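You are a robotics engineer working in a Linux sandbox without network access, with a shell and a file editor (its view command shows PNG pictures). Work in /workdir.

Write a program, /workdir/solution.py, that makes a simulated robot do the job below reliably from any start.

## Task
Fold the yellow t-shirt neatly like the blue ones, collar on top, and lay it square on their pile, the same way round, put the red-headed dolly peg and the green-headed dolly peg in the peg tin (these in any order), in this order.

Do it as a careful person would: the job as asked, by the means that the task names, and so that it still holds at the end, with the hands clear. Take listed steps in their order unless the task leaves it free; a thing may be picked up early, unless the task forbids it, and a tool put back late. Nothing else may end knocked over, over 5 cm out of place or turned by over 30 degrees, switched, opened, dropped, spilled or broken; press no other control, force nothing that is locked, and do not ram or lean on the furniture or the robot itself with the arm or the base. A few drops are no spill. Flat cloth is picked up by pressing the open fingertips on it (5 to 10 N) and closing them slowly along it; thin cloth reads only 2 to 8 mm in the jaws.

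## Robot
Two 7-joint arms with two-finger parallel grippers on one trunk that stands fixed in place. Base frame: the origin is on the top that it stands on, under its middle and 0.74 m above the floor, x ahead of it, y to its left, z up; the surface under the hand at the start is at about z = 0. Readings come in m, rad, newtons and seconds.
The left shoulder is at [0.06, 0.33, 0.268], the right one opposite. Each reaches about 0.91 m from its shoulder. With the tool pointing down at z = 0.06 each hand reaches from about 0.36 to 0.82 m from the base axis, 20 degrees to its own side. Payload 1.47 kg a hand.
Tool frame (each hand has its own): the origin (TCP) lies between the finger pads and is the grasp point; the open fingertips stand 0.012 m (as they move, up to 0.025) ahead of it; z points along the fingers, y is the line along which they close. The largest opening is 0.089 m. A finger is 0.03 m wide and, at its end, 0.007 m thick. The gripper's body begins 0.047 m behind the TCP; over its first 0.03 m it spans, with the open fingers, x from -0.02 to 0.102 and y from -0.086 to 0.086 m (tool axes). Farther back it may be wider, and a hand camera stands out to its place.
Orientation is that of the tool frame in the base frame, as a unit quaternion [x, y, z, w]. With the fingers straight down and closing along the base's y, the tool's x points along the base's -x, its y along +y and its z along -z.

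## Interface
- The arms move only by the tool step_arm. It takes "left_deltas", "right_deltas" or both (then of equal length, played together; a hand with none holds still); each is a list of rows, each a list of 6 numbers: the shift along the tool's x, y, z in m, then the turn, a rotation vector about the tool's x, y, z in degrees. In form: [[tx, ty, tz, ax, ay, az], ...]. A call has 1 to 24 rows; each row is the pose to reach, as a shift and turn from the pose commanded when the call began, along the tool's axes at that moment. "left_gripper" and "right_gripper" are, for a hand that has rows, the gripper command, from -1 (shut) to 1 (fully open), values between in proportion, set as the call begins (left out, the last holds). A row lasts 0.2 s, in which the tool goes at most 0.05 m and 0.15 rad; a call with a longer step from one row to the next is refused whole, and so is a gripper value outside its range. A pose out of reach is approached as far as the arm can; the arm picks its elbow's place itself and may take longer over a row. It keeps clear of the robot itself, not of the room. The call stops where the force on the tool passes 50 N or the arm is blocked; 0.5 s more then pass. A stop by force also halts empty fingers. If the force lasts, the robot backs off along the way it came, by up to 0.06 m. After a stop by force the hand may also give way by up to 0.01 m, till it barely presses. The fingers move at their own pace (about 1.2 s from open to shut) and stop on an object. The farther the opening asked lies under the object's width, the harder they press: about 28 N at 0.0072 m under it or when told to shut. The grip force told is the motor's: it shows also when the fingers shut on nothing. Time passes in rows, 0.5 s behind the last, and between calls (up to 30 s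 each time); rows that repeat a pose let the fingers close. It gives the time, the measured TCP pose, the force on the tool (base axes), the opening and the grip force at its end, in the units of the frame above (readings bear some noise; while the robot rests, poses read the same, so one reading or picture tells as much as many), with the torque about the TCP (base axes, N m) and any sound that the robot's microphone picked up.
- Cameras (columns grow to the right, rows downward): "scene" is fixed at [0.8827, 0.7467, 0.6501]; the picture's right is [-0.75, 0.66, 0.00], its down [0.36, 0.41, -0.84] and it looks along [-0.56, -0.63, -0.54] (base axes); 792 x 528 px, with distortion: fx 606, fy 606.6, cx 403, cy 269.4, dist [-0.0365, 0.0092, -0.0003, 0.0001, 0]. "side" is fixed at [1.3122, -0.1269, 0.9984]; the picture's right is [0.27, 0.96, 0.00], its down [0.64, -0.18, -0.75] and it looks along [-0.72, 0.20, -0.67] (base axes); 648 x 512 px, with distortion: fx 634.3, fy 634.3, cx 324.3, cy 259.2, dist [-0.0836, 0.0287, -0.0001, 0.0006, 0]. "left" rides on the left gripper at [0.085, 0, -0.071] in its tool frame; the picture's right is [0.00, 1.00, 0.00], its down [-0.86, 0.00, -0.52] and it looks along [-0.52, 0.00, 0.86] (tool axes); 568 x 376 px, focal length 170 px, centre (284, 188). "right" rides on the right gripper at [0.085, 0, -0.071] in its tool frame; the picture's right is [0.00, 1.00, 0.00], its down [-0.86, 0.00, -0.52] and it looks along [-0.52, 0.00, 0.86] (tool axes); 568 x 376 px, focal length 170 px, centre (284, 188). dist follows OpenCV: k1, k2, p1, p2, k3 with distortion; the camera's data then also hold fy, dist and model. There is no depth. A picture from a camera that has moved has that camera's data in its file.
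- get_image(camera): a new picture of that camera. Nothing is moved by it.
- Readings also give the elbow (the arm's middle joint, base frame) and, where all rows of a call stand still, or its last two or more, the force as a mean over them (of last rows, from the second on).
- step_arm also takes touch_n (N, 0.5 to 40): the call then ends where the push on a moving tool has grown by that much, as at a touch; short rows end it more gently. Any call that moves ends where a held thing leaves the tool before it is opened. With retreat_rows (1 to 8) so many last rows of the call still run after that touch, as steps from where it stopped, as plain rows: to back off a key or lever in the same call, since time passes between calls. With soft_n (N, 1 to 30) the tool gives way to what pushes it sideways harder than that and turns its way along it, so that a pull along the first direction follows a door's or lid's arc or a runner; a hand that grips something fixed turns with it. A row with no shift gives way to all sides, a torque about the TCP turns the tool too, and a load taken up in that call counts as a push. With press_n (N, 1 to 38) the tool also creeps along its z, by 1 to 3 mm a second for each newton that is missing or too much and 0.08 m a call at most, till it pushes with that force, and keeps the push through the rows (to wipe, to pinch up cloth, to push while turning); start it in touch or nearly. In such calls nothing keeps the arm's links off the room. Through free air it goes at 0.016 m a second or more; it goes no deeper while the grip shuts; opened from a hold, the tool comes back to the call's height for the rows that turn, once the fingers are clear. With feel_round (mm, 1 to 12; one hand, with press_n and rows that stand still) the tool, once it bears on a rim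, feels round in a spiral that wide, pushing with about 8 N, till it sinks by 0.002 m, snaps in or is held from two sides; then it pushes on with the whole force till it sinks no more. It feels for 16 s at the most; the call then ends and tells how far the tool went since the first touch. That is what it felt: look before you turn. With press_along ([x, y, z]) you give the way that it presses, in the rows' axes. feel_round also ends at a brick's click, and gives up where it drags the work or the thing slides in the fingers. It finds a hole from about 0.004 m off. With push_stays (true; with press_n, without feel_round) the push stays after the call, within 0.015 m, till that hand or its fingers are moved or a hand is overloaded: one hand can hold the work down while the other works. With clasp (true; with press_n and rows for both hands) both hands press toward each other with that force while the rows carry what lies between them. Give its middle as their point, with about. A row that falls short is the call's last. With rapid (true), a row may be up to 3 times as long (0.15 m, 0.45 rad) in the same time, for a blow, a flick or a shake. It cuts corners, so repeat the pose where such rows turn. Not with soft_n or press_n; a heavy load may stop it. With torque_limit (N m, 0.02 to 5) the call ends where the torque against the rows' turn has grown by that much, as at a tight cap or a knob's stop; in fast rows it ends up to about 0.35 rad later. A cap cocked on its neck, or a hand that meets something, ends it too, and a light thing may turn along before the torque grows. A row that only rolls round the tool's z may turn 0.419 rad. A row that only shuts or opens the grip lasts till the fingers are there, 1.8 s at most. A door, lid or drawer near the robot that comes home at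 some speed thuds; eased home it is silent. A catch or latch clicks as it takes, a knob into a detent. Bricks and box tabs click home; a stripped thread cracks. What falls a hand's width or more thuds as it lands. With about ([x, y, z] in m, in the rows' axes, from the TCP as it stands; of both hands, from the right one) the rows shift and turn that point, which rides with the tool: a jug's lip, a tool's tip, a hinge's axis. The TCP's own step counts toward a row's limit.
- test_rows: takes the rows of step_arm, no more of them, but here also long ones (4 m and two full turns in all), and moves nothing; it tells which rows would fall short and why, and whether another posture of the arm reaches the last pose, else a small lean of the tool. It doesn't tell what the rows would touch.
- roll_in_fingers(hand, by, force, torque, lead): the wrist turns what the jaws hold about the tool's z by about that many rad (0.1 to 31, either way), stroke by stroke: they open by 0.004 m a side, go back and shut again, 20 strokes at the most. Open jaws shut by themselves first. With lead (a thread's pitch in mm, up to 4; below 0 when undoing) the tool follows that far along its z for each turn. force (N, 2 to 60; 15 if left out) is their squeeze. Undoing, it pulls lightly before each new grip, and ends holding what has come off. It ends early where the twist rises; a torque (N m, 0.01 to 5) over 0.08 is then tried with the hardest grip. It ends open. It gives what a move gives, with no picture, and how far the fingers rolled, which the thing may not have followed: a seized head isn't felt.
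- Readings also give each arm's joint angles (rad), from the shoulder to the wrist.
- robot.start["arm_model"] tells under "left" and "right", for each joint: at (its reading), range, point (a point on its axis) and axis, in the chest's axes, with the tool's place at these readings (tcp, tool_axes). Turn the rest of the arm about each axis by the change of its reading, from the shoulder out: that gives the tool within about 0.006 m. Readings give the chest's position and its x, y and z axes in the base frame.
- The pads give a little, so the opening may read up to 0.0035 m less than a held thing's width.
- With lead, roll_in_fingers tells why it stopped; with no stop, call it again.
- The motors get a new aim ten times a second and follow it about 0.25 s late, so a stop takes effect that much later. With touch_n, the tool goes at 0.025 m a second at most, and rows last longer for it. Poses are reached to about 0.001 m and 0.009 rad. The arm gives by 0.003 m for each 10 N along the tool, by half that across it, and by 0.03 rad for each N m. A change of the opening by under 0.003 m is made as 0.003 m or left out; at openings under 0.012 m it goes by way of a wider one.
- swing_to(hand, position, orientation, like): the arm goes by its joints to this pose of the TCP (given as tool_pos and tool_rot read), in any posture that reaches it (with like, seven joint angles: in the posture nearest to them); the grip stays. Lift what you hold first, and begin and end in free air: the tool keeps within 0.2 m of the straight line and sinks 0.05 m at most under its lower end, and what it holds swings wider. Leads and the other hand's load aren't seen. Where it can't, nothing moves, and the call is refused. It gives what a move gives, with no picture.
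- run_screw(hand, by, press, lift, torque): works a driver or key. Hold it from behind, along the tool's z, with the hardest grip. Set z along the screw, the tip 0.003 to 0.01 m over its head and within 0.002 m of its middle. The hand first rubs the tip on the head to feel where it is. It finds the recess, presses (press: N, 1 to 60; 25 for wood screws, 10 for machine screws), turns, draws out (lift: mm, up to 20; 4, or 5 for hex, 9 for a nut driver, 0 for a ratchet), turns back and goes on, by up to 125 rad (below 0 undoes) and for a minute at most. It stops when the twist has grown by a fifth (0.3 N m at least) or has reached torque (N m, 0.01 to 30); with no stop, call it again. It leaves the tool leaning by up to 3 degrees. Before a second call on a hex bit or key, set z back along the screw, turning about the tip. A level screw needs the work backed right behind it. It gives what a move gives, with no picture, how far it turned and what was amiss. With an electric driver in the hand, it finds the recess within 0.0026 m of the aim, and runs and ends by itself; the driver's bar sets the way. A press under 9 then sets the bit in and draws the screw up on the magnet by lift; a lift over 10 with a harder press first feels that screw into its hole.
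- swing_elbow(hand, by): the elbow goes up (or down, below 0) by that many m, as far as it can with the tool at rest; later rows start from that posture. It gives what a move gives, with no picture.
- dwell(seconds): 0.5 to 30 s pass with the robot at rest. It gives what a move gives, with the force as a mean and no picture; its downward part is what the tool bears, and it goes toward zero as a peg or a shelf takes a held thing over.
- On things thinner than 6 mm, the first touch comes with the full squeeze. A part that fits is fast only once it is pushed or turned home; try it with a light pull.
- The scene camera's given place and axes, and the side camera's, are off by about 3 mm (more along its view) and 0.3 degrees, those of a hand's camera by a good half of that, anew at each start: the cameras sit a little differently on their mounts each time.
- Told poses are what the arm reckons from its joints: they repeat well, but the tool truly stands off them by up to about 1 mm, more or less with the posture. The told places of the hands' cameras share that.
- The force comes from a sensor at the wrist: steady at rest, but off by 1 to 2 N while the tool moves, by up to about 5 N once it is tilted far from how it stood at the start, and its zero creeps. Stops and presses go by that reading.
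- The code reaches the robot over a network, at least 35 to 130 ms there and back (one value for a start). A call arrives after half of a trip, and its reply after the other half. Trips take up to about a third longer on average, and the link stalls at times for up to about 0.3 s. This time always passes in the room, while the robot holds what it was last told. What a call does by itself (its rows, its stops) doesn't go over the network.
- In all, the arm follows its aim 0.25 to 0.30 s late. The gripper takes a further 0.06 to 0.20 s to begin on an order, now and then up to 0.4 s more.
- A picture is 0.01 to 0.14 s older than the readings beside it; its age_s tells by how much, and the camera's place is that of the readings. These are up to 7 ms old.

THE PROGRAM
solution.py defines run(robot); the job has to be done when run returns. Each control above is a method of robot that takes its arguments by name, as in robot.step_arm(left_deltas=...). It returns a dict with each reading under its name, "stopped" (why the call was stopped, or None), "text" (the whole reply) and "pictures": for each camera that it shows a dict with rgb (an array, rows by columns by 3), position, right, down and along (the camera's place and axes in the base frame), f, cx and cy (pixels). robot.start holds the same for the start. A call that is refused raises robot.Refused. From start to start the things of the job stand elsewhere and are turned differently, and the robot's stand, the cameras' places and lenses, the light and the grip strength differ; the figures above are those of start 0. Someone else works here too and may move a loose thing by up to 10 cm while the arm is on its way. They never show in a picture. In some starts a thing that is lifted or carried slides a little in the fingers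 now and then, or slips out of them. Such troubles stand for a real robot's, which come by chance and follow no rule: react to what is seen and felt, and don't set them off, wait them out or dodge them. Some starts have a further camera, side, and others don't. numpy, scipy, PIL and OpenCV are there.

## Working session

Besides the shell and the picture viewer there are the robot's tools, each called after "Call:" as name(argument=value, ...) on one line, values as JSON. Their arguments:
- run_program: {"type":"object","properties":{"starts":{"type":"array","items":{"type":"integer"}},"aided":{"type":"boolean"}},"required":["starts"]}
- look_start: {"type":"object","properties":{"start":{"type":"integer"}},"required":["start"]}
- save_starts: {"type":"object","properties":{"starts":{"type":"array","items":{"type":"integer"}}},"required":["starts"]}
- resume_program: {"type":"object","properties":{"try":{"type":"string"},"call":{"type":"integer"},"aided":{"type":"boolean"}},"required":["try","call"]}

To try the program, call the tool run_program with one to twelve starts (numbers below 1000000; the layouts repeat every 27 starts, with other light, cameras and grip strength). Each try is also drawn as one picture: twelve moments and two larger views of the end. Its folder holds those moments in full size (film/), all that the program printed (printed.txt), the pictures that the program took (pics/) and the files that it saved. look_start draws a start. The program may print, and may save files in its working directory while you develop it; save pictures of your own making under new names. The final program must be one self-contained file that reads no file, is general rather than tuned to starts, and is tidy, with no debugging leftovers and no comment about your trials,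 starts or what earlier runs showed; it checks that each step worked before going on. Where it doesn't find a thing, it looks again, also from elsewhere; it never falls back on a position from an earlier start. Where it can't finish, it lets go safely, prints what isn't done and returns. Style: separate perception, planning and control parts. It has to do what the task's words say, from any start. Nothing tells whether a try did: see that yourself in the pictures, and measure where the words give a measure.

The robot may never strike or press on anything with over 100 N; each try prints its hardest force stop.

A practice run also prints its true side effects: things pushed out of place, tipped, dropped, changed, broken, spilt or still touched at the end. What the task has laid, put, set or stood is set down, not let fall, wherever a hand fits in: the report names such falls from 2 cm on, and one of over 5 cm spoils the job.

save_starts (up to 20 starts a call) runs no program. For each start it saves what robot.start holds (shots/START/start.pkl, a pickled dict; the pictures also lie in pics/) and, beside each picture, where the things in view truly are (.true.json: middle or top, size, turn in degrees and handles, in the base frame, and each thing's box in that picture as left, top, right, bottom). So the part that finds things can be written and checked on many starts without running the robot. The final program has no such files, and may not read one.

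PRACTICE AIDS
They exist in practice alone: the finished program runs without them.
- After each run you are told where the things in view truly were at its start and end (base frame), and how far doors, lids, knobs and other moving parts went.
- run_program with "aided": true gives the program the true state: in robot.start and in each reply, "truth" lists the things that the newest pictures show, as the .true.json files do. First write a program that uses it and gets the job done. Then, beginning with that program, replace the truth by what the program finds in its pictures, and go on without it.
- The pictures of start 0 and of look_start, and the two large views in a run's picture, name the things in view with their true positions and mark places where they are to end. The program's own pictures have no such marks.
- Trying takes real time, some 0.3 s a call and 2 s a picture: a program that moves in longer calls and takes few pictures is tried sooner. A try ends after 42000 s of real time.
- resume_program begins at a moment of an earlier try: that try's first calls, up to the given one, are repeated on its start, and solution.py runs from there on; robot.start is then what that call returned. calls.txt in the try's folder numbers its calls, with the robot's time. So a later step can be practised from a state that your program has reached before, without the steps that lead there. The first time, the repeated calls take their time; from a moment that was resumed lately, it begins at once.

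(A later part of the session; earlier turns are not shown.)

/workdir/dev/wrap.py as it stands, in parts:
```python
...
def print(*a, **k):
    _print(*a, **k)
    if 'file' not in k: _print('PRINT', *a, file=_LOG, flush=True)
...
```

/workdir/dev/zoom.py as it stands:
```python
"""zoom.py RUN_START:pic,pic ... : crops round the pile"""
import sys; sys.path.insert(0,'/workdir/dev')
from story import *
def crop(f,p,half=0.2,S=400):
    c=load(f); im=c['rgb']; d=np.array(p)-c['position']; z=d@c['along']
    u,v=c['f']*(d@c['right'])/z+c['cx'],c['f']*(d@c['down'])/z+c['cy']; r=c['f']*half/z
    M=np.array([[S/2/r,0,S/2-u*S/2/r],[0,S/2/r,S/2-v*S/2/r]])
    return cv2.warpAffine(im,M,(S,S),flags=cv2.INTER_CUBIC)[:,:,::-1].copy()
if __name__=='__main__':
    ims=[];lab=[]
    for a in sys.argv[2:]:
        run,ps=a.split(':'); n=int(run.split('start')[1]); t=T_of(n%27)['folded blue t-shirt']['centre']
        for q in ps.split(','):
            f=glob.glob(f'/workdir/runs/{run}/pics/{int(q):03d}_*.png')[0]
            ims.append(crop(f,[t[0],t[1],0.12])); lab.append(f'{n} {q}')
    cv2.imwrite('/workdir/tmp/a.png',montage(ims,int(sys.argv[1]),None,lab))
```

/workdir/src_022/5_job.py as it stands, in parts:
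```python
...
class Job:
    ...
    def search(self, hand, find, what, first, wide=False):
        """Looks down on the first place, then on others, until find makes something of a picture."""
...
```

```bash
cd /workdir && cat src/5_job.py; cat dev/a_carry.py; cat dev/a_pegs.py; cat dev/wrap.py
```

```text
# ============================================================================================ job

class Job:
    """The steps of the job. Each looks first, acts, and is checked by the next look."""

    def __init__(self, robot):
        self.robot = robot
        self.arms = Arms(robot)
        self.table_end = self.obstacles = self.hem_place = self.pile = self.tin = None
        self.cloth = None  # as last seen; None once it has been touched
        self.cloth_place, self.cloth_is_wide = None, False
        self.hem_width = SHIRT_WIDTH / 2  # of the layer that is hidden under the packet
        self.least_bite = Carry.SHALLOW_BITE
        self.held_head = self.slide = 0.0  # where a held peg's head is from its middle, and its middle from the fingertips

    # ------------------------------------------------------------------------------------ looking

    def search(self, hand, find, what, first, wide=False):
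        """Looks down on the first place, then on others, until find makes something of a picture."""
        others = [(0.45, 0.3), (0.3, 0.42), (0.55, 0.15), (0.35, 0.1)]
        for index, place in enumerate([first] + [np.array(other) * (1, 1 if hand == 'left' else -0.5) for other in others]):
            self.look_from({hand: overhead(hand, place, wide or index > 0)})
            found = find(self.arms.photo(hand))
            if found is not None:
                return found
        raise Trouble(f'{what} cannot be found')

    def look_from(self, views):
        """Brings hands to viewing poses; a hand that has none steps aside."""
        goals = {hand: views.get(hand, aside(hand, views.values())) for hand in HANDS}
        way = {hand: goal for hand, goal in goals.items() if np.linalg.norm(self.arms.pose(hand)[:3] - goal[:3]) > 0.01}
        if way:
            self.arms.travel(way, None if self.arms.holds_peg() else FULL_OPENING)

    def survey(self):
        self.arms.swing('left', pose((0.36, 0.36), 0.36, 180, (20, 0)))
        self.arms.swing('right', pose((0.29, -0.1), 0.38, 180, (20, 0)))
        left, right = self.arms.photo('left'), self.arms.photo('right')
        self.table_end, self.obstacles = find_room(right)
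        self.hem_place = plan_hem_place(self.table_end, self.obstacles)
        cloth = find_cloth(right, 0.02)
        self.cloth_place = self.hem_place - 0.2 * AHEAD if cloth is None else cloth.points.mean(axis=0)
        self.pile = find_pile(left) or self.search('left', find_pile, 'the pile', np.array([0.45, 0.48]))
        self.look_at_pile()
        self.tin = find_tin(left) or self.search('left', find_tin, 'the tin', np.array([0.4, 0.25]))
        return find_free_table(left)

    def look_at_cloth(self):
        """The shirt as it lies now, seen from nearly straight above it."""
        for _ in range(3):
            if self.cloth is not None:
                break
            on_pile = self.pile.distance(self.cloth_place) < 0.03
            height = PILE_TOP + 0.012 if on_pile else 0.005 if self.cloth_is_wide else 0.01
            cloth = self.search('left' if self.cloth_place[1] > 0.15 else 'right', lambda picture: find_cloth(picture, height),
                                'the yellow shirt', self.cloth_place, self.cloth_is_wide)
            low, high = cloth.points.min(axis=0), cloth.points.max(axis=0)
            is_wide = (high - low).max() > 0.33
            if np.linalg.norm((low + high) / 2 - self.cloth_place) < 0.09 and is_wide <= self.cloth_is_wide:
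                self.cloth = cloth
            self.cloth_place, self.cloth_is_wide = (low + high) / 2, is_wide
        if self.cloth is None:
            raise Trouble('the yellow shirt cannot be seen whole')
        return self.cloth

    def look_at_pile(self):
        for _ in range(3):
            earlier, self.pile = self.pile, self.search('left', find_pile, 'the pile', self.pile.centre)
            if np.linalg.norm(self.pile.centre - earlier.centre) < 0.04:
                break

    # -------------------------------------------------------------------------------------- shirt

    def achieve(self, is_done, act, tries=3):
        """Acts on the shirt until it is seen to be as wanted. Returns whether it is."""
        for _ in range(tries):
            cloth = self.look_at_cloth()
            if is_done(cloth):
                return True
            self.cloth = None
            try:
                if act(cloth) is False:
                    return False
            except (Trouble, self.robot.Refused) as trouble:
                print(f'A move on the shirt failed: {trouble}')
                self.arms.let_go()
        return is_done(self.look_at_cloth())

    def expect_cloth(self, place, is_wide):
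        self.cloth_place, self.cloth_is_wide = place, is_wide

    def is_flat(self, cloth):
        body = find_body(cloth)
        return (body is not None and body.width > SHIRT_WIDTH - 0.05 and abs(heading(body.axis)) < 10
                and cloth.area > 0.85 * SHIRT_LENGTH * SHIRT_WIDTH
                and np.linalg.norm(body.at(body.length / 2) - self.hem_place) < 0.045)

    def spread(self, cloth):
        """One move toward a flat shirt."""
        hem = find_hem(cloth)
        if hem is not None and hem.width > 0.22 and cloth.area > 0.06:
            return self.lay_by_hem(hem)
        right_tip, left_tip = find_tips(cloth)
        plans = {'left': plan_sleeve_grip('left', *left_tip), 'right': plan_sleeve_grip('right', *right_tip)}
        if is_cramped(plans['right'][0], self.obstacles):
            return self.drag_heap(*plans['left'])
        return self.stretch_by_sleeves(plans)

    def drag_heap(self, grip, run_up):
        """Pulls the heap into the open with the left hand."""
        self.look_from({'left': shifted(run_up, z=0.15)})
        self.arms.pinch({'left': grip}, NARROW, {'left': run_up})
        pull = np.array([0.45, self.hem_place[1] + 0.12]) - grip[:2]
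        pull *= min(1, 0.16 / np.linalg.norm(pull))
        self.expect_cloth(self.cloth_place + 0.6 * pull, False)
        self.arms.carry_cloth({'left': [shifted(grip, 0.2 * pull, 0.009), shifted(grip, pull, 0.007)]}, 0.03)
        self.arms.release(['left'], WIDE, {'left': 0.02 * unit(pull)})

    def stretch_by_sleeves(self, plans):
        """Takes the heap by the two corners that stick out of it, stretches it and lays it down."""
        arms, y, yaws = self.arms, plan_stretch_lane(self.hem_place, self.obstacles), (270, 180)
        arms.pinch({hand: grip for hand, (grip, _) in plans.items()}, NARROW,
                   {hand: run_up for hand, (_, run_up) in plans.items()})
        self.expect_cloth(np.array([0.34, y]), True)
        arms.carry_cloth(plan_lift_by_sleeves({hand: arms.pose(hand) for hand in HANDS}, y, yaws))
        span = self.stretch(side_by_side(0.42, y, 0.335, 0.52, yaws), 2.0)
        arms.carry_cloth(plan_lay_by_sleeves(y, span, self.table_end, yaws))
        arms.release(HANDS, WIDE)

    def stretch(self, poses, force):
        """Draws the hands apart until the cloth between them is taut. Returns a span just short of that."""
        self.arms.carry_cloth(poses, 0.01, touch_n=force)
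        return tips_of(self.arms.pose('left'))[1] - tips_of(self.arms.pose('right'))[1] - 0.008

    def lay_by_hem(self, hem):
        """Hangs the shirt from the corners of its hem and lays it out flat, collar toward the robot."""
        grips, (left, right) = plan_hem_grips(hem, self.obstacles)
        arms, place, span = self.arms, self.hem_place + [0, (left - right) / 2], left + right
        arms.pinch(grips, NARROW)
        self.expect_cloth(self.hem_place - SHIRT_LENGTH / 2 * AHEAD, True)
        arms.carry_cloth(as_way([side_by_side(hem.centre[0] - 0.14, (hem.centre[1] + place[1]) / 2, 0.275, span - 0.01),
                                 side_by_side(0.25, place[1], 0.425, span - 0.01)]))
        span = self.stretch(side_by_side(0.25, place[1], 0.425, span + 0.05), 1.5)
        arms.carry_cloth(plan_lay_by_hem(place, span))
        arms.release(HANDS, NARROW)

    def fold_side(self, side):
        """Folds one side in, so that the strip left is centred on the collar and as wide as the pile."""
        width = self.pile.width - 0.012

        def half_width(cloth, body):
            other = np.median(side_reach(cloth, body, -side))
            return width / 2 if other > width / 2 + 0.03 else np.clip(width - other, width / 2 - 0.012, width / 2 + 0.012)

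        def is_done(cloth, tolerance=0.022):
            body = find_body(cloth)
            return body is not None and side_reach(cloth, body, side).max() < half_width(cloth, body) + tolerance

        def fold(cloth):
            body = find_body(cloth)
            if body is None:
                return False
            grips, way, strokes = plan_side_fold(cloth, body, side, half_width(cloth, body), self.table_end, self.obstacles)
            self.arms.pinch(grips, NARROW)
            self.arms.carry_cloth(way, 0.03)
            self.arms.release(HANDS, MEDIUM, strokes)

        return self.achieve(is_done, fold) or is_done(self.look_at_cloth(), 0.04)

    def fold_in_half(self, cloth):
        body = find_body(cloth)
        if body is None:
            return False
        length = self.pile.length + 0.002
        grips, way = plan_half_fold(cloth, body, length)
        _, self.hem_width = cross_section(cloth, body, body.length / 2 - 0.022)
        self.arms.pinch(grips, MEDIUM)
        self.expect_cloth(body.at(length / 2 + 0.02), False)
        self.arms.carry_cloth(way, 0.04)
        self.arms.release(HANDS, NARROW, dict.fromkeys(HANDS, 0.045 * body.axis))

    def packet_place(self):
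        """Where the packet is turned the pile's way round: on the open table, well inside its far edge."""
        return Box(np.array([min(0.42, self.table_end - 0.15), self.hem_place[1]]), self.pile.axis, 0, 0)

    def spin(self, packet):
        """Presses on the packet's middle with spread fingers, and slides and turns it on the table."""
        grip, way = plan_spin(packet, self.packet_place())
        self.look_from({'right': shifted(grip, z=0.15)})
        self.arms.press({'right': grip}, FULL_OPENING, 5)
        self.expect_cloth(self.packet_place().centre, False)
        sunk = self.arms.pose('right')[2] - grip[2] - 0.0015
        self.arms.move({'right': [shifted(tool, z=sunk) for tool in way]}, 0.015, press_n=5)
        self.arms.move({'right': shifted(self.arms.pose('right'), z=0.09)})

    def bring_to_pile(self, cloth):
        """One move of the packet: a turn on the table, or the carry onto the pile."""
        packet = find_packet(cloth)
        if packet is None:
            return False
        if packet.axis @ self.pile.axis < np.cos(np.radians(20)):
            return self.spin(packet)
        self.look_at_pile()
        self.look_from({})
        return self.carry_to_pile(Carry(cloth, packet, self.hem_width, self.least_bite))

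    def carry_to_pile(self, carry):
        arms, goal = self.arms, carry.goal_on(self.pile)
        arms.pinch_edges(carry.grips(), carry.opening, carry.squeeze())
        if min(map(arms.width, HANDS)) < 0.0061 and carry.bite < Carry.DEEP_BITE - 0.006:
            print('A hand holds too few layers of the folded shirt: it is taken again, deeper.')
            self.least_bite = carry.bite + 0.009
            return arms.release_edges(carry.opening, carry.spread(carry.packet))
        arms.carry_cloth(carry.lift(), 0.035)
        try:
            arms.carry_cloth(carry.cross(arms.between_hands(), goal), 0.04)
        except Trouble:
            arms.move(carry.cross(arms.between_hands(), carry.packet))
            arms.move(carry.lay(carry.packet, 0.0), 0.025)
            raise
        self.expect_cloth(self.pile.centre, False)
        arms.carry_cloth(carry.lay(goal, PILE_TOP), 0.025)
        arms.release_edges(carry.opening, carry.spread(goal))

    def is_on_pile(self, cloth):
        packet = find_packet(cloth)
        return packet is not None and self.pile.distance(packet.centre) < 0

    def is_square_on_pile(self, cloth):
        packet = find_packet(cloth)
        if packet is None:
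            return False
        overhang, shortfall, _ = misfit(cloth, packet, self.pile)
        return overhang < 0.022 and shortfall < 0.026

    def tug(self, cloth):
        packet = find_packet(cloth)
        if packet is None:
            return False
        plan = plan_tug(cloth, packet, misfit(cloth, packet, self.pile)[2])
        if plan is None:
            return False
        grips, way = plan
        self.arms.pinch(grips, WIDE)
        self.arms.carry_cloth(way, 0.012)
        self.arms.release(['left'], WIDE)

    def do_shirt(self):
        """Returns whether the shirt, once it is on the pile, also lies square on it."""
        for _ in range(2):
            if (self.achieve(self.is_flat, self.spread, 7) and self.fold_side(-1) and self.fold_side(1)
                    and self.achieve(lambda cloth: find_packet(cloth) is not None, self.fold_in_half)
                    and self.achieve(self.is_on_pile, self.bring_to_pile, 6)):
                return self.achieve(self.is_square_on_pile, self.tug, 2)
        raise Trouble('it would not fold')

    # --------------------------------------------------------------------------------------- pegs

    def peg_lookout(self):
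        return self.tin.centre + 0.08 * AHEAD

    def pick_peg(self, peg, colour):
        """Takes a peg, after looking at it once more from right above."""
        arms = self.arms
        for _ in range(3):
            arms.travel({'left': over_peg(peg, 0.095)}, PEG_OPENING)
            earlier, peg = peg, find_peg(arms.photo('left'), colour, peg.centre)
            if peg is None:
                raise Trouble('it is no longer where it was seen')
            if np.linalg.norm(peg.centre - earlier.centre) < 0.015:
                break
        arms.move({'left': [over_peg(peg, 0.07), over_peg(peg, 0.034)]}, 0.03)
        arms.move({'left': over_peg(peg, -0.004)}, touch_n=4)
        if tips_of(arms.pose('left'))[2] > 0.019:
            raise Trouble('the fingers met something on the way down')
        arms.move({'left': shifted(arms.pose('left'), z=0.001)}, opening=0)
        self.held_head, self.slide = PEG_HEAD * np.sign(peg.axis @ direction(arms.pose('left')[3])), 0.0
        self.carry_peg(peg)

    def carry_peg(self, bed):
        self.arms.move({'left': over_peg(bed, PEG_CARRY_HEIGHT, self.slide)})
        if not self.arms.holds_peg():
            raise Trouble('it is not in the jaws')

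    def hover_peg(self, bed, colour):
        """Brings the held peg low over its bed and sees how far it has slid in the jaws. Returns the picture."""
        arms = self.arms
        self.carry_peg(bed)
        arms.move({'left': over_peg(bed, PEG_HOVER_HEIGHT, self.slide)}, touch_n=3.5)
        picture, tool = arms.photo('left'), arms.pose('left')
        head = find_held_head(picture, colour, tips_of(tool), tool[3])
        if head is not None:
            self.slide = np.clip(0.85 * (head - self.held_head), -PEG_HEAD, PEG_HEAD)  # a little less keeps the fingers off the walls
        return picture

    def set_peg_down(self, bed, floor):
        """Lowers the held peg until it touches. Lets go, and returns True, only if it went all the way down."""
        arms = self.arms
        arms.move({'left': [over_peg(bed, z, self.slide) for z in (tips_of(arms.pose('left'))[2], floor - 0.004)]}, touch_n=3.5)
        if tips_of(arms.pose('left'))[2] > floor + 0.024:
            return False
        arms.release(['left'], arms.width('left') + 0.009)
        return True

    def clear_pegs_from_pile(self, free, clearance):
        """Moves a peg aside that could not be taken later without brushing the folded shirt."""
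        for colour in PEG_COLOURS:
            peg = find_peg(self.search('left', lambda picture: picture, 'a view', self.peg_lookout()), colour)
            rest = plan_peg_rest(free, clearance, self.hem_place, self.pile, self.tin)
            if peg is not None and rest is not None and crowds_pile(peg, self.pile):
                clearance = np.minimum(clearance, rest.distance(free))
                try:
                    self.pick_peg(peg, colour)
                    self.hover_peg(rest, colour)
                    if not self.set_peg_down(rest, 0.0):
                        raise Trouble('something is in the way')
                except Trouble as trouble:
                    print(f'The {colour} peg could not be moved aside: {trouble}')
                    self.arms.let_go()

    def look_into_tin(self):
        """Where the heads of the pegs in the tin lie, by colour."""
        def tin_and_heads(picture):
            tin = find_tin(picture)
            if tin is None or np.linalg.norm(tin.centre - self.tin.centre) > 0.15:
                return None
            return tin, heads_in_tin(picture, tin)

        self.tin, heads = self.search('left', tin_and_heads, 'the tin', self.peg_lookout())
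        return heads

    def tin_has_stayed(self, picture):
        """A check from just above the tin, where the hand hides too much of it to find it afresh."""
        tin = find_tin(picture, self.tin)
        return tin is not None and np.linalg.norm(tin.centre - self.tin.centre) < 0.013

    def stow_peg(self, colour, heads):
        peg = self.search('left', lambda picture: find_peg(picture, colour), f'the {colour} peg', self.peg_lookout())
        self.pick_peg(peg, colour)
        # If the peg meets the rim with one end, the tin is found again and the peg is tried farther along it.
        for index, shift in enumerate((0, 0, 0.012, -0.012)):
            bed = plan_peg_bed(self.tin, [head for other, head in heads.items() if other != colour], shift)
            picture = self.hover_peg(bed, colour)
            if (index > 0 or self.tin_has_stayed(picture)) and self.set_peg_down(bed, TIN_FLOOR):
                return
            self.carry_peg(bed)
            heads = self.look_into_tin()
        self.carry_peg(peg)
        raise Trouble('it does not go down into the tin')

    def do_pegs(self):
        tries = dict.fromkeys(PEG_COLOURS, 0)
        while True:
            heads = self.look_into_tin()
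            missing = [colour for colour in PEG_COLOURS if colour not in heads]
            if not missing:
                return
            colour = min(missing, key=tries.get)
            if tries[colour] == 5:
                raise Trouble('not in the tin: the ' + ' and the '.join(missing) + ' peg')
            tries[colour] += 1
            try:
                self.stow_peg(colour, heads)
            except (Trouble, self.robot.Refused) as trouble:
                print(f'A try with the {colour} peg failed: {trouble}')
                self.arms.let_go()


def run(robot):
    job = Job(robot)
    undone = 'the yellow shirt is not folded on the pile, and the pegs are not in the tin'
    try:
        job.clear_pegs_from_pile(*job.survey())
        is_square = job.do_shirt()
        undone = 'the pegs are not both in the tin'
        job.do_pegs()
    except (Trouble, robot.Refused) as trouble:
        print(f'Not done: {undone} ({trouble}).')
        try:
            job.arms.let_go()
        except (Trouble, robot.Refused) as trouble:
            print(f'The hands could not be cleared: {trouble}')
    else:
        print('Done: the yellow shirt lies folded on the pile, and both pegs are in the tin.' if is_square else
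              'Not done: the yellow shirt does not lie square on the pile. Both pegs are in the tin.')
def snap(r, *cams):
    for c in cams: r.get_image(camera=c)
_snap_after('carry_cloth', ('scene', 'side'))
_snap_after('pinch', ('scene', 'side'))
def run(robot):
    r = Spy(robot); job = Job(r); arms = job.arms
    pile = Box(np.array([0.519, 0.514]), direction(3), 0.224, 0.186); job.cloth_place = np.array([0.42, 0.02]); job.table_end = 0.7
    job.pile = Box(pile.at(-0.022, 0.018), pile.axis, 0.224, 0.186)
    cloth = job.look_at_cloth(); packet = find_packet(cloth)
    job.look_from({})
    job.carry_to_pile(Carry(cloth, packet)); job.cloth = None
    job.pile = pile
    old = job.is_centred
    def is_centred(cloth):
        say('misfit', misfit(cloth, find_packet(cloth), pile)); return old(cloth)
    say(job.achieve(is_centred, job.tug, 2))
Job.do_shirt = lambda self: None
def run(robot):
    say('layout', layout_of(robot))
    _run(Spy(robot))


# ------------------------------------------------------------------ development add-on
import time as _time, pickle as _pickle
_LOG = open('log.txt', 'w')
def say(*a): print(*a, file=_LOG, flush=True)
def _things(rep):
    T = rep.get('truth', []); T = T if isinstance(T, list) else T['things']
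    out = {}
    for t in T:
        if 'centre' in t and (t['name'] not in out or t['centre'][2] > out[t['name']]['centre'][2]): out[t['name']] = t
    return out
def _fmt(b):
    if isinstance(b, Box): return '(%.3f %.3f a%.0f L%.3f W%.3f)' % (*b.centre, heading(b.axis), b.length, b.width)
    if isinstance(b, Cloth): return 'cloth area %.3f hem %s body %s packet %s' % (b.area, _fmt(_F['find_hem'](b)), _fmt(_F['find_body'](b)), _fmt(_F['find_packet'](b)))
    if isinstance(b, dict): return str({k: np.round(v, 3).tolist() for k, v in b.items()})
    return str(b)
_F = {k: globals()[k] for k in ('find_hem', 'find_body', 'find_packet', 'find_cloth', 'find_pile', 'find_tin', 'find_peg', 'heads_in_tin', 'find_held_head')}
def _logged(name):
    def f(*a):
        t = _time.process_time(); r = _F[name](*a); say('      ', name, a[1] if name == 'find_peg' else '', _fmt(r), 'cpu %.2f' % (_time.process_time() - t)); return r
    return f
for _k in ('find_cloth', 'find_pile', 'find_tin', 'find_peg', 'heads_in_tin', 'find_held_head'): globals()[_k] = _logged(_k)
class Enough(Exception): pass
class Spy:
    def __init__(s, robot):
        s.r = robot; s.start = robot.start; s.Refused = robot.Refused; s.n = 0; s.t0 = _time.time(); s.seen = {}; s.t = 0
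    def where(s):
        import sys
        f, out = sys._getframe(2), []
        while f:
            n = f.f_code.co_name
            if not n.startswith(('_', '<')) and n not in ('run', 'achieve', 'do_shirt', 'spread', 'move', 'travel') and 'Job' in str(type(f.f_locals.get('self'))) + ('Job' if 'Arms' in str(type(f.f_locals.get('self'))) else '') and n not in out: out.append(n)
            f = f.f_back
        return '/'.join(out[::-1])
    def log(s, l, w):
        s.n += 1; s.t = l['t']
        say(f"[{_time.time()-s.t0:.0f}s t={l['t']:.1f} c{s.n}] {w}", *[f"{h[0]}:{np.round(l[h+'_tool_pos'],3)} F{np.round(l[h+'_contact_force'],1)} w{l[h+'_width']*1000:.1f} q{np.round(l[h+'_joint angles'][:3],1)}" for h in HANDS], (l['stopped'] or '')[:90])
        extra = [t for t in l['text'].split('\n') if t and not t.startswith(('left_', 'right_', 'chest', 't:', 'left joints allow', 'right joints allow'))]
        if extra and not l['stopped']: say('     TEXT', ' | '.join(extra)[:400])
        return l
    cap = 1e9
    def step_arm(s, **a):
        if s.t > s.cap: raise Enough()
        return s.log(s.r.step_arm(**a), s.where())
    def swing_to(s, **a): return s.log(s.r.swing_to(**a), 'swing')
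    def get_image(s, camera):
        r = s.r.get_image(camera=camera); s.n += 1
        for k, t in _things(r).items():
            d = {q: t[q] for q in ('centre', 'yaw', 'tilt', 'corners', 'own_corners', 'neck', 'lies_open', 'top_z') if q in t}
            d.update({q: t[q] for q in t if q not in d and q not in ('name', 'size', 'box', 'foot_top_z', 'box_px') and 'yellow' in k})
            if d != s.seen.get(k) and any(w in k for w in ('shirt', 'peg')) and 'board' not in k: say('     truth', k, d)
            s.seen[k] = d
        say(f'   c{s.n} photo {camera}')
        return r
def _snap_after(name, cams):
    old = getattr(Arms, name)
    def f(self, *a, **k):
        try: return old(self, *a, **k)
        finally:
            for c in cams:
                if c in self.robot.start['pictures'] or c == 'scene': self.robot.get_image(camera=c)
    setattr(Arms, name, f)
_print = print
def print(*a, **k):
    _print(*a, **k)
    if 'file' not in k: _print('PRINT', *a, file=_LOG, flush=True)
_run = run
def layout_of(robot):
    c = np.array(_things(robot.start)['yellow t-shirt']['centre'][:2])
    return int(np.linalg.norm(np.array(TINS) - c, axis=1).argmin())
```

```bash
cd /workdir && ls runs | tail -30 | tr '\n' ' '; echo; grep -n -A40 "find_peg red" runs/022_start111/log.txt | tail -75 | cut -c1-260
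```

```text
020_start90 020_start92 020_start96 020_start97 020_start98 020_start99 021_start110 021_start111 021_start114 021_start115 021_start116 021_start117 021_start119 021_start121 021_start122 021_start124 021_start126 021_start131 022_start108 022_start109 022_start111 022_start112 022_start118 022_start119 022_start120 022_start122 022_start124 022_start127 022_start129 022_start134 
33-[232s t=33.2 c19] clear_pegs_from_pile/set_peg_down/release l:[0.347 0.249 0.124] F[0.4 0.  0. ] w25.1 q[-0.4 -0.6  0.7] r:[ 0.35 -0.2   0.27] F[-0.4  0.  -0.1] w88.8 q[ 0.9 -0.6 -0.4] 
34-[242s t=35.0 c20] clear_pegs_from_pile/search/look_from l:[0.485 0.202 0.273] F[0.2 0.2 0.2] w88.3 q[-0.9 -0.8  1. ] r:[ 0.35 -0.2   0.27] F[-0.2  0.  -0.2] w88.8 q[ 0.9 -0.6 -0.4] 
35-     truth red-headed dolly peg {'centre': [0.348, 0.255, 0.008], 'yaw': -90.0, 'tilt': 90}
36-   c21 photo left
37-       find_peg green (0.654 0.163 a179 L0.090 W0.016) cpu 0.05
38-[254s t=36.9 c22] look_at_cloth/search/look_from l:[0.35  0.3   0.271] F[0.3 0.1 0.1] w88.3 q[-0.8 -0.9  0.6] r:[ 0.278 -0.238  0.273] F[0.  0.2 0. ] w88.8 q[ 0.8 -1.2 -0.1] 
39-   c23 photo right
40-       find_cloth  cloth area 0.028 hem (0.387 -0.221 a-10 L0.000 W0.142) body None packet None cpu 0.06
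41-[266s t=38.8 c24] drag_heap/look_from l:[ 0.41  -0.146  0.195] F[-0.3 -0.5  0.1] w88.3 q[-1.3 -1.   1.7] r:[ 0.35  -0.445  0.271] F[ 0.   0.2 -0.1] w88.8 q[ 0.8 -0.9 -0.8] 
42-[312s t=40.9 c25] drag_heap/pinch/press l:[ 0.373 -0.175  0.032] F[0.2 0.1 0.3] w30.0 q[-1.3 -1.2  1.9] r:[ 0.35  -0.445  0.27 ] F[-0.1  0.  -0.1] w88.8 q[ 0.8 -0.9 -0.8] 
43-[400s t=42.0 c26] drag_heap/pinch/press/stay l:[ 0.374 -0.175  0.027] F[-1.5  0.3  6.7] w30.0 q[-1.3 -1.2  1.9] r:[ 0.35  -0.445  0.271] F[ 0.   0.  -0.1] w88.8 q[ 0.8 -0.9 -0.8] 
44-[846s t=47.6 c27] drag_heap/pinch/stay l:[ 0.375 -0.175  0.027] F[-0.5  0.9  6. ] w4.1 q[-1.3 -1.2  1.9] r:[ 0.35  -0.445  0.271] F[-0.2  0.   0. ] w88.8 q[ 0.8 -0.9 -0.8] 
45-[1052s t=50.5 c28] drag_heap/f/carry_cloth l:[ 0.419 -0.022  0.037] F[ 0.  -0.2  0.3] w4.1 q[-1.2 -1.1  1.8] r:[ 0.35  -0.445  0.27 ] F[ 0.  -0.1 -0.1] w88.8 q[ 0.8 -0.9 -0.8] 
46-     truth yellow t-shirt {'centre': [0.354, -0.158, 0.026], 'corners': [[0.287, -0.268, 0.01], [0.413, -0.254, 0.002], [0.44, -0.007, 0.014], [0.369, -0.016, 0.011]], 'own_corners': [[0.279, -0.148, 0.002], [0.338, -0.183, 0.001], [0.329, -0.295, 0.001], [
47-   c29 photo scene
48-[1169s t=53.5 c30] drag_heap/release l:[ 0.424 -0.004  0.127] F[-0.1 -0.5  0.1] w44.8 q[-1.2 -1.   1.6] r:[ 0.35  -0.445  0.27 ] F[ 0.   0.  -0.2] w88.8 q[ 0.8 -0.9 -0.8] 
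49-[1183s t=55.7 c31] look_at_cloth/search/look_from l:[0.352 0.3   0.27 ] F[-0.1 -0.1  0.1] w88.8 q[-0.8 -0.9  0.7] r:[ 0.299 -0.146  0.273] F[ 0.2  0.2 -0.2] w88.8 q[ 0.9 -0.9 -0.1] 
50-     truth yellow t-shirt {'centre': [0.354, -0.158, 0.026], 'corners': [[0.287, -0.268, 0.01], [0.413, -0.254, 0.002], [0.433, 0.0, 0.017], [0.364, -0.016, 0.014]], 'own_corners': [[0.279, -0.148, 0.002], [0.338, -0.183, 0.001], [0.329, -0.295, 0.001], [0.
51-   c32 photo right
52-       find_cloth  cloth area 0.036 hem (0.422 -0.128 a-7 L0.000 W0.260) body None packet None cpu 0.05
53-[1305s t=59.3 c33] stretch_by_sleeves/pinch/press l:[ 0.415 -0.027  0.03 ] F[ 0.   0.  -0.1] w30.0 q[-1.2 -1.1  1.8] r:[ 0.34  -0.279  0.031] F[-0.1  0.3 -0.2] w30.0 q[ 0.8 -0.2 -0.7] 
54-[1393s t=60.5 c34] stretch_by_sleeves/pinch/press/stay l:[ 0.416 -0.028  0.027] F[-1.1  0.9  8. ] w30.0 q[-1.2 -1.1  1.8] r:[ 0.341 -0.279  0.028] F[-2.4  0.7 10.5] w30.0 q[ 0.9 -0.2 -0.8] 
55-[1612s t=62.9 c35] stretch_by_sleeves/pinch/stay l:[ 0.416 -0.029  0.027] F[-1.4 -0.2  7.5] w3.5 q[-1.2 -1.1  1.8] r:[ 0.343 -0.279  0.027] F[-0.9  0.8 10.1] w2.4 q[ 0.9 -0.2 -0.8] 
56-[1801s t=65.3 c36] stretch_by_sleeves/f/carry_cloth l:[0.418 0.08  0.36 ] F[-0.2 -0.4 -0.6] w3.5 q[-1.2 -0.9  1.1] r:[ 0.418 -0.281  0.36 ] F[ 0.   0.5 -0.7] w2.4 q[ 0.9 -0.5 -0.6] 
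57-     truth yellow t-shirt {'centre': [0.417, -0.107, 0.24], 'corners': [[0.412, 0.1, 0.337], [0.412, -0.289, 0.322], [0.467, -0.27, 0.306], [0.42, 0.104, 0.341]], 'own_corners': [[0.4, -0.032, 0.06], [0.422, -0.191, 0.126], [0.423, -0.29, 0.324], [0.419, 0.
58-   c37 photo scene
59-[1999s t=68.3 c38] stretch_by_sleeves/stretch/f/carry_cloth l:[0.42  0.128 0.36 ] F[ 0.  -1.3 -0.3] w3.5 q[-1.1 -0.9  1. ] r:[ 0.42  -0.329  0.36 ] F[-0.3  1.2 -0.5] w2.4 q[ 0.9 -0.5 -0.6] stopped in row 6 (right hand): the force on the tool changed by as m
60-     truth yellow t-shirt {'centre': [0.417, -0.096, 0.244], 'corners': [[0.413, 0.147, 0.337], [0.406, -0.329, 0.333], [0.448, -0.329, 0.338], [0.421, 0.151, 0.34]], 'own_corners': [[0.421, 0.051, 0.056], [0.405, -0.238, 0.045], [0.423, -0.336, 0.324], [0.
61-   c39 photo scene
62-[2293s t=72.9 c40] stretch_by_sleeves/f/carry_cloth l:[0.238 0.094 0.071] F[ 0.2  0.1 -0.1] w3.5 q[-0.4 -1.2  1.4] r:[ 0.245 -0.292  0.069] F[ 0.1 -0.1 -0.1] w2.4 q[ 0.6 -0.7 -0.6] 
--
170:       find_peg red (0.351 0.255 a-91 L0.090 W0.016) cpu 0.09
171-[6033s t=211.4 c116] do_pegs/stow_peg/pick_peg l:[0.351 0.255 0.12 ] F[-0.1 -0.3  0.1] w27.5 q[-2.   0.6  2.2] r:[ 0.351 -0.201  0.27 ] F[ 0.   0.1 -0.3] w88.3 q[ 1.3 -0.8 -0.7] 
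172-   c117 photo left
173:       find_peg red (0.349 0.249 a-90 L0.090 W0.016) cpu 0.03
174-[6038s t=213.5 c118] do_pegs/stow_peg/pick_peg l:[0.348 0.247 0.06 ] F[-0.2 -0.3 -0.1] w27.5 q[-1.9  0.4  2.1] r:[ 0.351 -0.201  0.27 ] F[ 0.1  0.1 -0.4] w88.3 q[ 1.3 -0.8 -0.7] 
175-[6044s t=215.9 c119] do_pegs/stow_peg/pick_peg l:[0.349 0.249 0.025] F[-0.9  0.6  2. ] w27.5 q[-1.7  0.2  1.9] r:[ 0.351 -0.201  0.27 ] F[ 0.   0.1 -0.3] w88.3 q[ 1.3 -0.8 -0.7] stopped in row 1 (left hand): the force on the tool changed by as much as was 
176-[6048s t=217.2 c120] do_pegs/stow_peg/pick_peg l:[0.349 0.249 0.026] F[-0.2 -0.1 -0.1] w15.9 q[-1.7  0.2  1.9] r:[ 0.351 -0.201  0.27 ] F[ 0.   0.1 -0.4] w88.3 q[ 1.3 -0.8 -0.7] 
177-[6054s t=218.6 c121] do_pegs/stow_peg/pick_peg/carry_peg l:[0.349 0.249 0.148] F[ 0.1 -0.4 -0.1] w15.9 q[-2.   0.7  2.3] r:[ 0.351 -0.201  0.27 ] F[ 0.   0.2 -0.3] w88.3 q[ 1.3 -0.8 -0.7] 
178-[6061s t=220.0 c122] do_pegs/stow_peg/hover_peg/carry_peg l:[0.451 0.205 0.147] F[ 0.   0.1 -0.3] w15.9 q[-1.6  0.2  1.9] r:[ 0.351 -0.201  0.27 ] F[-0.1  0.2 -0.2] w88.3 q[ 1.3 -0.8 -0.7] 
179-[6070s t=222.5 c123] do_pegs/stow_peg/hover_peg l:[0.452 0.205 0.1  ] F[-0.2 -0.1  0. ] w15.9 q[-1.4 -0.1  1.8] r:[ 0.351 -0.201  0.27 ] F[-0.2  0.2 -0.3] w88.3 q[ 1.3 -0.8 -0.7] 
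180-     truth red-headed dolly peg {'centre': [0.452, 0.211, 0.082], 'yaw': -90.0, 'tilt': 90}
181-   c124 photo left
182-       find_held_head  -0.0305676094038103 cpu 0.02
183-       find_tin  (0.442 0.203 a92 L0.125 W0.085) cpu 0.04
184-[6084s t=226.3 c125] do_pegs/stow_peg/set_peg_down l:[0.452 0.199 0.038] F[-0.3  0.   0.8] w15.9 q[-1.8 -0.3  2.1] r:[ 0.351 -0.201  0.27 ] F[-0.1  0.1 -0.2] w88.3 q[ 1.3 -0.8 -0.7] stopped in row 3 (left hand): the force on the tool changed by as much as 
185-[6090s t=228.6 c126] do_pegs/stow_peg/set_peg_down/release l:[0.452 0.2   0.128] F[ 0.  -0.2  0.3] w25.1 q[-1.5  0.2  1.8] r:[ 0.351 -0.201  0.27 ] F[-0.2  0.1 -0.2] w88.3 q[ 1.3 -0.8 -0.7] 
186-[6094s t=230.2 c127] do_pegs/look_into_tin/search/look_from l:[0.481 0.204 0.273] F[-0.2 -0.1 -0.2] w88.8 q[-2.1  0.5  2.5] r:[ 0.351 -0.201  0.27 ] F[-0.1  0.1 -0.2] w88.3 q[ 1.3 -0.8 -0.7] 
187-     truth red-headed dolly peg {'centre': [0.452, 0.205, 0.02], 'yaw': -90.0, 'tilt': 90}
188-   c128 photo left
189-       find_tin  (0.441 0.205 a90 L0.125 W0.085) cpu 0.42
190-       heads_in_tin  {'red': [0.454, 0.167]} cpu 0.02
191-   c129 photo left
192-       find_peg green (0.654 0.163 a178 L0.090 W0.016) cpu 0.10
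193-[6101s t=232.3 c130] do_pegs/stow_peg/pick_peg l:[0.653 0.163 0.119] F[-0.2  0.2 -0.3] w27.5 q[-2.4 -0.7  2.5] r:[ 0.351 -0.201  0.27 ] F[-0.1  0.  -0.2] w88.3 q[ 1.3 -0.8 -0.7] 
194-   c131 photo left
195-       find_peg green (0.648 0.164 a178 L0.090 W0.016) cpu 0.03
196-[6105s t=233.6 c132] do_pegs/stow_peg/pick_peg l:[0.649 0.164 0.06 ] F[0.2 0.  0.1] w27.5 q[-2.4 -0.8  2.5] r:[ 0.351 -0.201  0.27 ] F[-0.2  0.  -0.2] w88.3 q[ 1.3 -0.8 -0.7] 
197-[6110s t=235.7 c133] do_pegs/stow_peg/pick_peg l:[0.648 0.163 0.033] F[ 0.2 -0.2  0.9] w27.5 q[-2.4 -0.8  2.6] r:[ 0.351 -0.201  0.27 ] F[-0.2  0.  -0.1] w88.3 q[ 1.3 -0.8 -0.7] stopped in row 1 (left hand): the force on the tool changed by as much as was 
198-[6115s t=237.0 c134] do_pegs/stow_peg/pick_peg l:[0.648 0.163 0.034] F[ 0.1 -0.1  0.2] w15.9 q[-2.4 -0.8  2.6] r:[ 0.351 -0.201  0.27 ] F[-0.2 -0.1 -0.2] w88.3 q[ 1.3 -0.8 -0.7] 
199-[6119s t=238.2 c135] do_pegs/stow_peg/pick_peg/carry_peg l:[0.648 0.164 0.148] F[0.3 0.2 0. ] w15.9 q[-2.4 -0.6  2.5] r:[ 0.351 -0.201  0.27 ] F[-0.1  0.  -0.2] w88.3 q[ 1.3 -0.8 -0.7] 
200-[6131s t=241.4 c136] do_pegs/stow_peg/hover_peg/carry_peg l:[0.43  0.205 0.148] F[0.  0.  0.2] w15.9 q[-2.2  0.2  2.5] r:[ 0.351 -0.201  0.27 ] F[-0.2  0.  -0.2] w88.3 q[ 1.3 -0.8 -0.7] 
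201-[6140s t=244.0 c137] do_pegs/stow_peg/hover_peg l:[0.43  0.205 0.1  ] F[-0.1  0.   0. ] w15.9 q[-2.1  0.1  2.5] r:[ 0.351 -0.201  0.27 ] F[-0.1 -0.1 -0.3] w88.3 q[ 1.3 -0.8 -0.7] 
202-     truth green-headed dolly peg {'centre': [0.43, 0.202, 0.082], 'yaw': 90.0, 'tilt': 1}
203-   c138 photo left
204-       find_held_head  0.048076679080235135 cpu 0.02
205-       find_tin  (0.445 0.203 a88 L0.125 W0.085) cpu 0.04
206-[6155s t=247.4 c139] do_pegs/stow_peg/set_peg_down l:[0.429 0.195 0.052] F[0.  0.1 0.1] w15.9 q[-2.1 -0.1  2.5] r:[ 0.351 -0.201  0.27 ] F[-0.1  0.  -0.2] w88.3 q[ 1.3 -0.8 -0.7] stopped in row 3 (left hand): the force on the tool changed by as much as was
207-[6161s t=249.4 c140] do_pegs/stow_peg/set_peg_down/release l:[0.43  0.196 0.142] F[0.1 0.  0.3] w25.1 q[-2.1  0.2  2.5] r:[ 0.351 -0.201  0.27 ] F[-0.1 -0.1 -0.2] w88.3 q[ 1.3 -0.8 -0.7] 
208-[6165s t=251.1 c141] do_pegs/look_into_tin/search/look_from l:[0.482 0.205 0.273] F[ 0.1 -0.2  0.1] w88.3 q[-2.3  0.4  2.7] r:[ 0.351 -0.201  0.27 ] F[-0.1  0.  -0.2] w88.3 q[ 1.3 -0.8 -0.7] 
209-     truth red-headed dolly peg {'centre': [0.456, 0.204, 0.02], 'yaw': -89.0, 'tilt': 90}
210-     truth green-headed dolly peg {'centre': [0.428, 0.193, 0.02], 'yaw': 90.0, 'tilt': 0}
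211-     truth peg tin {'centre': [0.441, 0.205, 0.031], 'yaw': 90.0, 'tilt': 0}
212-   c142 photo left
213-       find_tin  (0.441 0.205 a88 L0.125 W0.085) cpu 0.45
```

```bash
cd /workdir && cat > dev/slides.py <<'EOF'
import sys, re, glob, numpy as np
for f in sorted(glob.glob(f'runs/{sys.argv[1]}_start*/log.txt')):
    L = open(f).read().split('\n'); peg = {}; tool = None; tin=None
    for i, l in enumerate(L):
        m = re.search(r"truth (red|green)-headed dolly peg (\{.*\})", l)
        if m: peg[m[1]] = eval(m[2]); last = m[1]
        m = re.search(r"truth peg tin (\{.*\})", l)
        if m: tin = eval(m[1])
        m = re.search(r"\] (\S+) l:\[(.*?)\]", l)
        if m: tool = np.array(m[2].split(), float); where = m[1]
        m = re.search(r"find_peg (red|green) \((.*?) (.*?) a(\S+)", l)
        if m: col = m[1]; seen = (float(m[2]), float(m[3]), float(m[4])); true_at_pick = peg.get(col)
        m = re.search(r"find_held_head\s+(\S+)", l)
        if m:
            p = peg[col]
            nxt = next(x for x in L[i:] if 'set_peg_down' in x or 'carry_peg' in x)
            z = re.search(r"l:\[(.*?)\]", nxt)[1]
            print(f[5:17], col[:3], 'pick err', np.round((np.array(seen[:2]) - true_at_pick['centre'][:2])*1000), 'tool', tool, 'true off', np.round((np.array(p['centre']) - tool)*1000), 'yaw', p['yaw'], 'tilt', p['tilt'], 'head', m[1][:6], '->', z)
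    print('    end', {k: v['centre'] for k, v in peg.items()}, tin and tin['centre'])
EOF
python3 dev/slides.py 022
```

```text
022_start108 red pick err [ 2. -2.] tool [0.451 0.304 0.1  ] true off [  0.   1. -18.] yaw 90.0 tilt 0 head 0.0491 -> 0.452 0.294 0.038
022_start108 gre pick err [2. 0.] tool [0.432 0.305 0.1  ] true off [  0.   2. -18.] yaw -89.0 tilt 0 head -0.036 -> 0.434 0.304 0.053
    end {'red': [0.454, 0.294, 0.02], 'green': [0.434, 0.306, 0.02]} [0.442, 0.305, 0.031]
022_start109 red pick err [ 0. -1.] tool [0.462 0.174 0.1  ] true off [ -1.   1. -18.] yaw -92.0 tilt 0 head -0.034 -> 0.461 0.173 0.038
022_start109 gre pick err [ 1. -1.] tool [0.439 0.174 0.1  ] true off [  0.   1. -17.] yaw -93.0 tilt 0 head -0.034 -> 0.439 0.174 0.052
    end {'red': [0.466, 0.173, 0.02], 'green': [0.439, 0.175, 0.02]} [0.451, 0.176, 0.031]
022_start111 red pick err [ 5. -1.] tool [0.349 0.25  0.099] true off [  0.   5. -26.] yaw -90.0 tilt 90 head -0.036 -> 0.348 0.25  0.034
022_start111 red pick err [ 1. -6.] tool [0.452 0.205 0.1  ] true off [  0.   6. -18.] yaw -90.0 tilt 90 head -0.030 -> 0.452 0.199 0.038
022_start111 gre pick err [-3. -1.] tool [0.43  0.205 0.1  ] true off [  0.  -3. -18.] yaw 90.0 tilt 1 head 0.0480 -> 0.429 0.195 0.052
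    end {'red': [0.456, 0.204, 0.02], 'green': [0.428, 0.193, 0.02]} [0.441, 0.205, 0.031]
022_start112 red pick err [-1.  3.] tool [0.456 0.193 0.1  ] true off [  0.  -2. -20.] yaw 90.0 tilt 2 head 0.0488 -> 0.455 0.184 0.039
022_start112 gre pick err [1. 0.] tool [0.433 0.193 0.1  ] true off [  0.   1. -25.] yaw -90.0 tilt 90 head -0.038 -> 0.434 0.194 0.053
    end {'red': [0.46, 0.183, 0.02], 'green': [0.433, 0.195, 0.02]} [0.444, 0.193, 0.031]
022_start118 red pick err [-2. -1.] tool [0.353 0.301 0.1  ] true off [  0.   2. -18.] yaw -91.0 tilt 0 head -0.035 -> 0.353 0.3   0.038
022_start118 gre pick err [-4.  1.] tool [0.331 0.301 0.101] true off [  0.  -3. -19.] yaw 90.0 tilt 1 head 0.0455 -> 0.332 0.294 0.052
    end {'red': [0.358, 0.301, 0.02], 'green': [0.33, 0.292, 0.02]} [0.342, 0.305, 0.031]
022_start119 red pick err [-3.  1.] tool [0.308 0.335 0.101] true off [  1.  -3. -18.] yaw 94.0 tilt 1 head 0.0478 -> 0.309 0.325 0.037
022_start119 gre pick err [-5.  2.] tool [0.287 0.333 0.101] true off [  0.  -4. -18.] yaw 94.0 tilt 0 head 0.0472 -> 0.287 0.324 0.068
022_start119 gre pick err [-5.  2.] tool [0.287 0.328 0.101] true off [  0.  -4. -15.] yaw 94.0 tilt 14 head 0.0380 -> 0.287 0.336 0.053
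    end {'red': [0.314, 0.323, 0.02], 'green': [0.287, 0.331, 0.02]} [0.299, 0.336, 0.031]
022_start120 red pick err [-1.  3.] tool [0.454 0.207 0.099] true off [  1.  -3. -17.] yaw 90.0 tilt 1 head 0.0462 -> 0.455 0.2   0.038
022_start120 gre pick err [-2.  0.] tool [0.434 0.207 0.102] true off [  0.   1. -17.] yaw -91.0 tilt 1 head -0.033 -> 0.433 0.206 0.045
    end {'red': [0.462, 0.198, 0.02], 'green': [0.434, 0.206, 0.02]} [0.444, 0.205, 0.031]
022_start122 red pick err [-4. -3.] tool [0.463 0.198 0.1  ] true off [  1.   4. -18.] yaw -93.0 tilt 0 head -0.033 -> 0.464 0.195 0.037
022_start122 gre pick err [ 3. -2.] tool [0.442 0.2   0.099] true off [  1.   5. -17.] yaw -94.0 tilt 12 head -0.036 -> 0.442 0.2   0.045
    end {'red': [0.471, 0.198, 0.02], 'green': [0.443, 0.206, 0.02]} [0.454, 0.198, 0.031]
022_start124 red pick err [-3.  3.] tool [0.316 0.324 0.1  ] true off [  1.  -2. -18.] yaw 97.0 tilt 0 head 0.0471 -> 0.318 0.315 0.038
022_start124 gre pick err [-2. -1.] tool [0.296 0.32  0.1  ] true off [  0.   1. -18.] yaw -82.0 tilt 0 head -0.034 -> 0.295 0.319 0.045
    end {'red': [0.326, 0.314, 0.02], 'green': [0.296, 0.319, 0.02]} [0.305, 0.322, 0.031]
022_start127 red pick err [-2.  0.] tool [0.452 0.202 0.101] true off [  0.   1. -18.] yaw -91.0 tilt 0 head -0.035 -> 0.452 0.201 0.038
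022_start127 gre pick err [ 3. -3.] tool [0.43  0.201 0.1  ] true off [  0.   3. -18.] yaw -90.0 tilt 89 head -0.034 -> 0.429 0.2   0.052
    end {'red': [0.456, 0.202, 0.02], 'green': [0.429, 0.203, 0.02]} [0.442, 0.205, 0.031]
022_start129 red pick err [4. 3.] tool [0.459 0.169 0.1  ] true off [  0.  -4. -18.] yaw 92.0 tilt 1 head 0.0493 -> 0.458 0.159 0.038
022_start129 gre pick err [2. 5.] tool [0.439 0.169 0.1  ] true off [  1.  -6. -18.] yaw 92.0 tilt 0 head 0.0478 -> 0.44  0.159 0.053
    end {'red': [0.461, 0.154, 0.02], 'green': [0.44, 0.155, 0.02]} [0.447, 0.167, 0.031]
022_start134 red pick err [0. 0.] tool [0.356 0.253 0.1  ] true off [ -1.   1. -18.] yaw 91.0 tilt 0 head 0.0439 -> 0.356 0.247 0.038
022_start134 gre pick err [ 0. -1.] tool [0.334 0.254 0.1  ] true off [ -1.   2. -19.] yaw -90.0 tilt 6 head -0.034 -> 0.335 0.25  0.053
    end {'red': [0.361, 0.248, 0.02], 'green': [0.334, 0.251, 0.02]} [0.343, 0.255, 0.031]
```

```bash
cd /workdir && cat dev/onpile.py | head -40; python3 dev/onpile.py 022 108 124 111 112; cat dev/ed.py; cat dev/a_smooth.py; cat dev/a_full.py
```

```text
"""onpile.py RUN [starts]: every overhead look at the packet on the pile, with the true pile outline"""
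import sys; sys.path.insert(0,'/workdir/dev')
from zoom import *
runs=sorted(glob.glob(f'/workdir/runs/{sys.argv[1]}_*'),key=lambda r:int(r.split('start')[1]))
if sys.argv[2:]: runs=[r for r in runs if r.split('start')[1] in sys.argv[2:]]
ims=[];lab=[]
for run in runs:
    n=run.split('start')[1]
    for f,c,T,nxt,last in photos(run):
        if 'find_cloth' not in nxt or T['yellow t-shirt']['centre'][2]<0.05: continue
        b=T['folded blue t-shirt']; t=b['centre']; y=T['yellow t-shirt']; S=250; res=0.3/S
        im=ortho(load(f),t[0]-0.15,t[0]+0.15,t[1]-0.15,t[1]+0.15,res=res,z=0.064)[:S,:S,::-1].copy()
        B=Box(np.zeros(2),direction(b['yaw']-90),0.229,0.189)
        cv2.polylines(im,[np.array([(B.at(i*0.1145,j*0.0945)[::-1]+0.15)/res for i,j in ((1,1),(1,-1),(-1,-1),(-1,1))]).round().astype('i4')],True,(255,255,255),1)
        ims.append(im); lab.append(f'{n} c{c}'); B.centre=np.array(t[:2])
        q=B.local(np.array(y['corners'])[:,:2]); q=q[np.lexsort((q[:,1]>0,q[:,0]>0))]
        print(n,c,'pile',t[:2],b['yaw'],'top',y['top_z'],'neck',(B.local(np.array(y['neck'][:2]))*1000).round().astype(int).tolist(),'corners',(q*1000).round().astype(int).tolist())
cv2.imwrite('/workdir/tmp/a.png',montage(ims,6,None,lab))
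108 84 pile [0.519, 0.51] 91.0 top 0.099 neck [-104, -11] corners [[-100, -98], [-106, 75], [85, -115], [107, 78]]
108 92 pile [0.519, 0.51] 91.0 top 0.098 neck [-104, 20] corners [[-105, -70], [-89, 108], [83, -101], [109, 95]]
108 99 pile [0.519, 0.51] 91.0 top 0.1 neck [-108, 38] corners [[-116, -45], [-94, 119], [77, -97], [110, 95]]
111 104 pile [0.519, 0.41] 91.0 top 0.088 neck [-102, 17] corners [[-94, -87], [-90, 100], [104, -103], [116, 99]]
111 111 pile [0.519, 0.41] 91.0 top 0.091 neck [-108, 35] corners [[-98, -73], [-81, 130], [99, -93], [116, 99]]
112 84 pile [0.519, 0.41] 91.0 top 0.09 neck [-99, 0] corners [[-98, -78], [-96, 85], [107, -90], [111, 96]]
112 91 pile [0.519, 0.41] 91.0 top 0.094 neck [-107, 32] corners [[-110, -54], [-78, 123], [88, -85], [114, 97]]
124 84 pile [0.423, 0.544] 97.0 top 0.098 neck [-103, 20] corners [[-105, -74], [-94, 91], [82, -101], [111, 74]]
124 91 pile [0.423, 0.544] 97.0 top 0.09 neck [-119, -26] corners [[-98, -114], [-120, 48], [91, -104], [97, 71]]
def edit(p, pairs):
    p='/workdir/'+p; s=open(p).read()
    for a,b in pairs:
        if isinstance(a,tuple):
            i=s.index(a[0]); j=s.index(a[1],i); s=s[:i]+b+s[j:]
        else:
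            assert s.count(a)==1,(a,s.count(a)); s=s.replace(a,b)
    open(p,'w').write(s)
_snap_after('carry_cloth', ('scene',))
_do_shirt, _spread, _half, _carry = Job.do_shirt, Job.spread, Job.fold_side, Job.carry_to_pile
def carry_to_pile(self, carry):
    self.carry = carry; say('     CARRY bite %.3f span %.3f hem %.3f' % (carry.bite, carry.span, self.hem_width)); return _carry(self, carry)
def smooth(self):
    arms, c = self.arms, self.carry
    self.robot.get_image(camera='scene')
    goal = c.goal_on(self.pile); mid = goal.at(c.top / 2 - c.hang)
    w = 0.055 - c.span / 2
    up, down, out = (c.beside(mid, goal.axis, PILE_TOP + z, w + x, 13) for z, x in ((0.1, 0), (0.018, 0), (0.012, 0.06)))
    arms.travel({h: shifted(up[h], z=0.08) for h in HANDS}, 0.004)
    arms.move(as_way([up, down]), 0.04)
    arms.move(out, 0.012)
    arms.move({h: shifted(out[h], z=0.1) for h in HANDS})
    self.cloth = None; self.look_at_cloth(); self.robot.get_image(camera='scene')
def do_shirt(self):
    self.robot.cap = self.robot.t + 210; r = False
    try:
        r = _do_shirt(self); say('     SMOOTH', r); self.robot.cap += 30; smooth(self)
    except (Enough, Trouble, self.robot.Refused) as e:
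        self.robot.cap = 1e9; print('shirt given up', repr(e)); self.arms.let_go()
    self.robot.cap = self.robot.t + 130
    return r
def spread(self, cloth):
    if getattr(self, 'folded', False): raise Enough('second pass')
    return _spread(self, cloth)
def fold_side(self, side):
    self.folded = True; return _half(self, side)
Job.do_shirt, Job.spread, Job.fold_side, Job.carry_to_pile = do_shirt, spread, fold_side, carry_to_pile
def run(robot):
    say('layout', layout_of(robot))
    try: _run(Spy(robot))
    except Enough: print('time cap')
VARIANT = {}
_snap_after('carry_cloth', ('scene',))
_do_shirt, _spread, _half = Job.do_shirt, Job.spread, Job.fold_side
def do_shirt(self):
    self.robot.cap = self.robot.t + 190
    try: _do_shirt(self)
    except (Enough, Trouble) as e:
        self.robot.cap = 1e9; print('shirt given up', repr(e)); self.arms.let_go()
    self.robot.cap = self.robot.t + 75
def spread(self, cloth):
    if getattr(self, 'folded', False): raise Enough('second pass')
    return _spread(self, cloth)
def fold_side(self, side):
    self.folded = True; return _half(self, side)
Job.do_shirt, Job.spread, Job.fold_side = do_shirt, spread, fold_side
def run(robot):
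    L = layout_of(robot)
    say('layout', L, VARIANT)
    try: _run(Spy(robot))
    except Enough: print('time cap')
```

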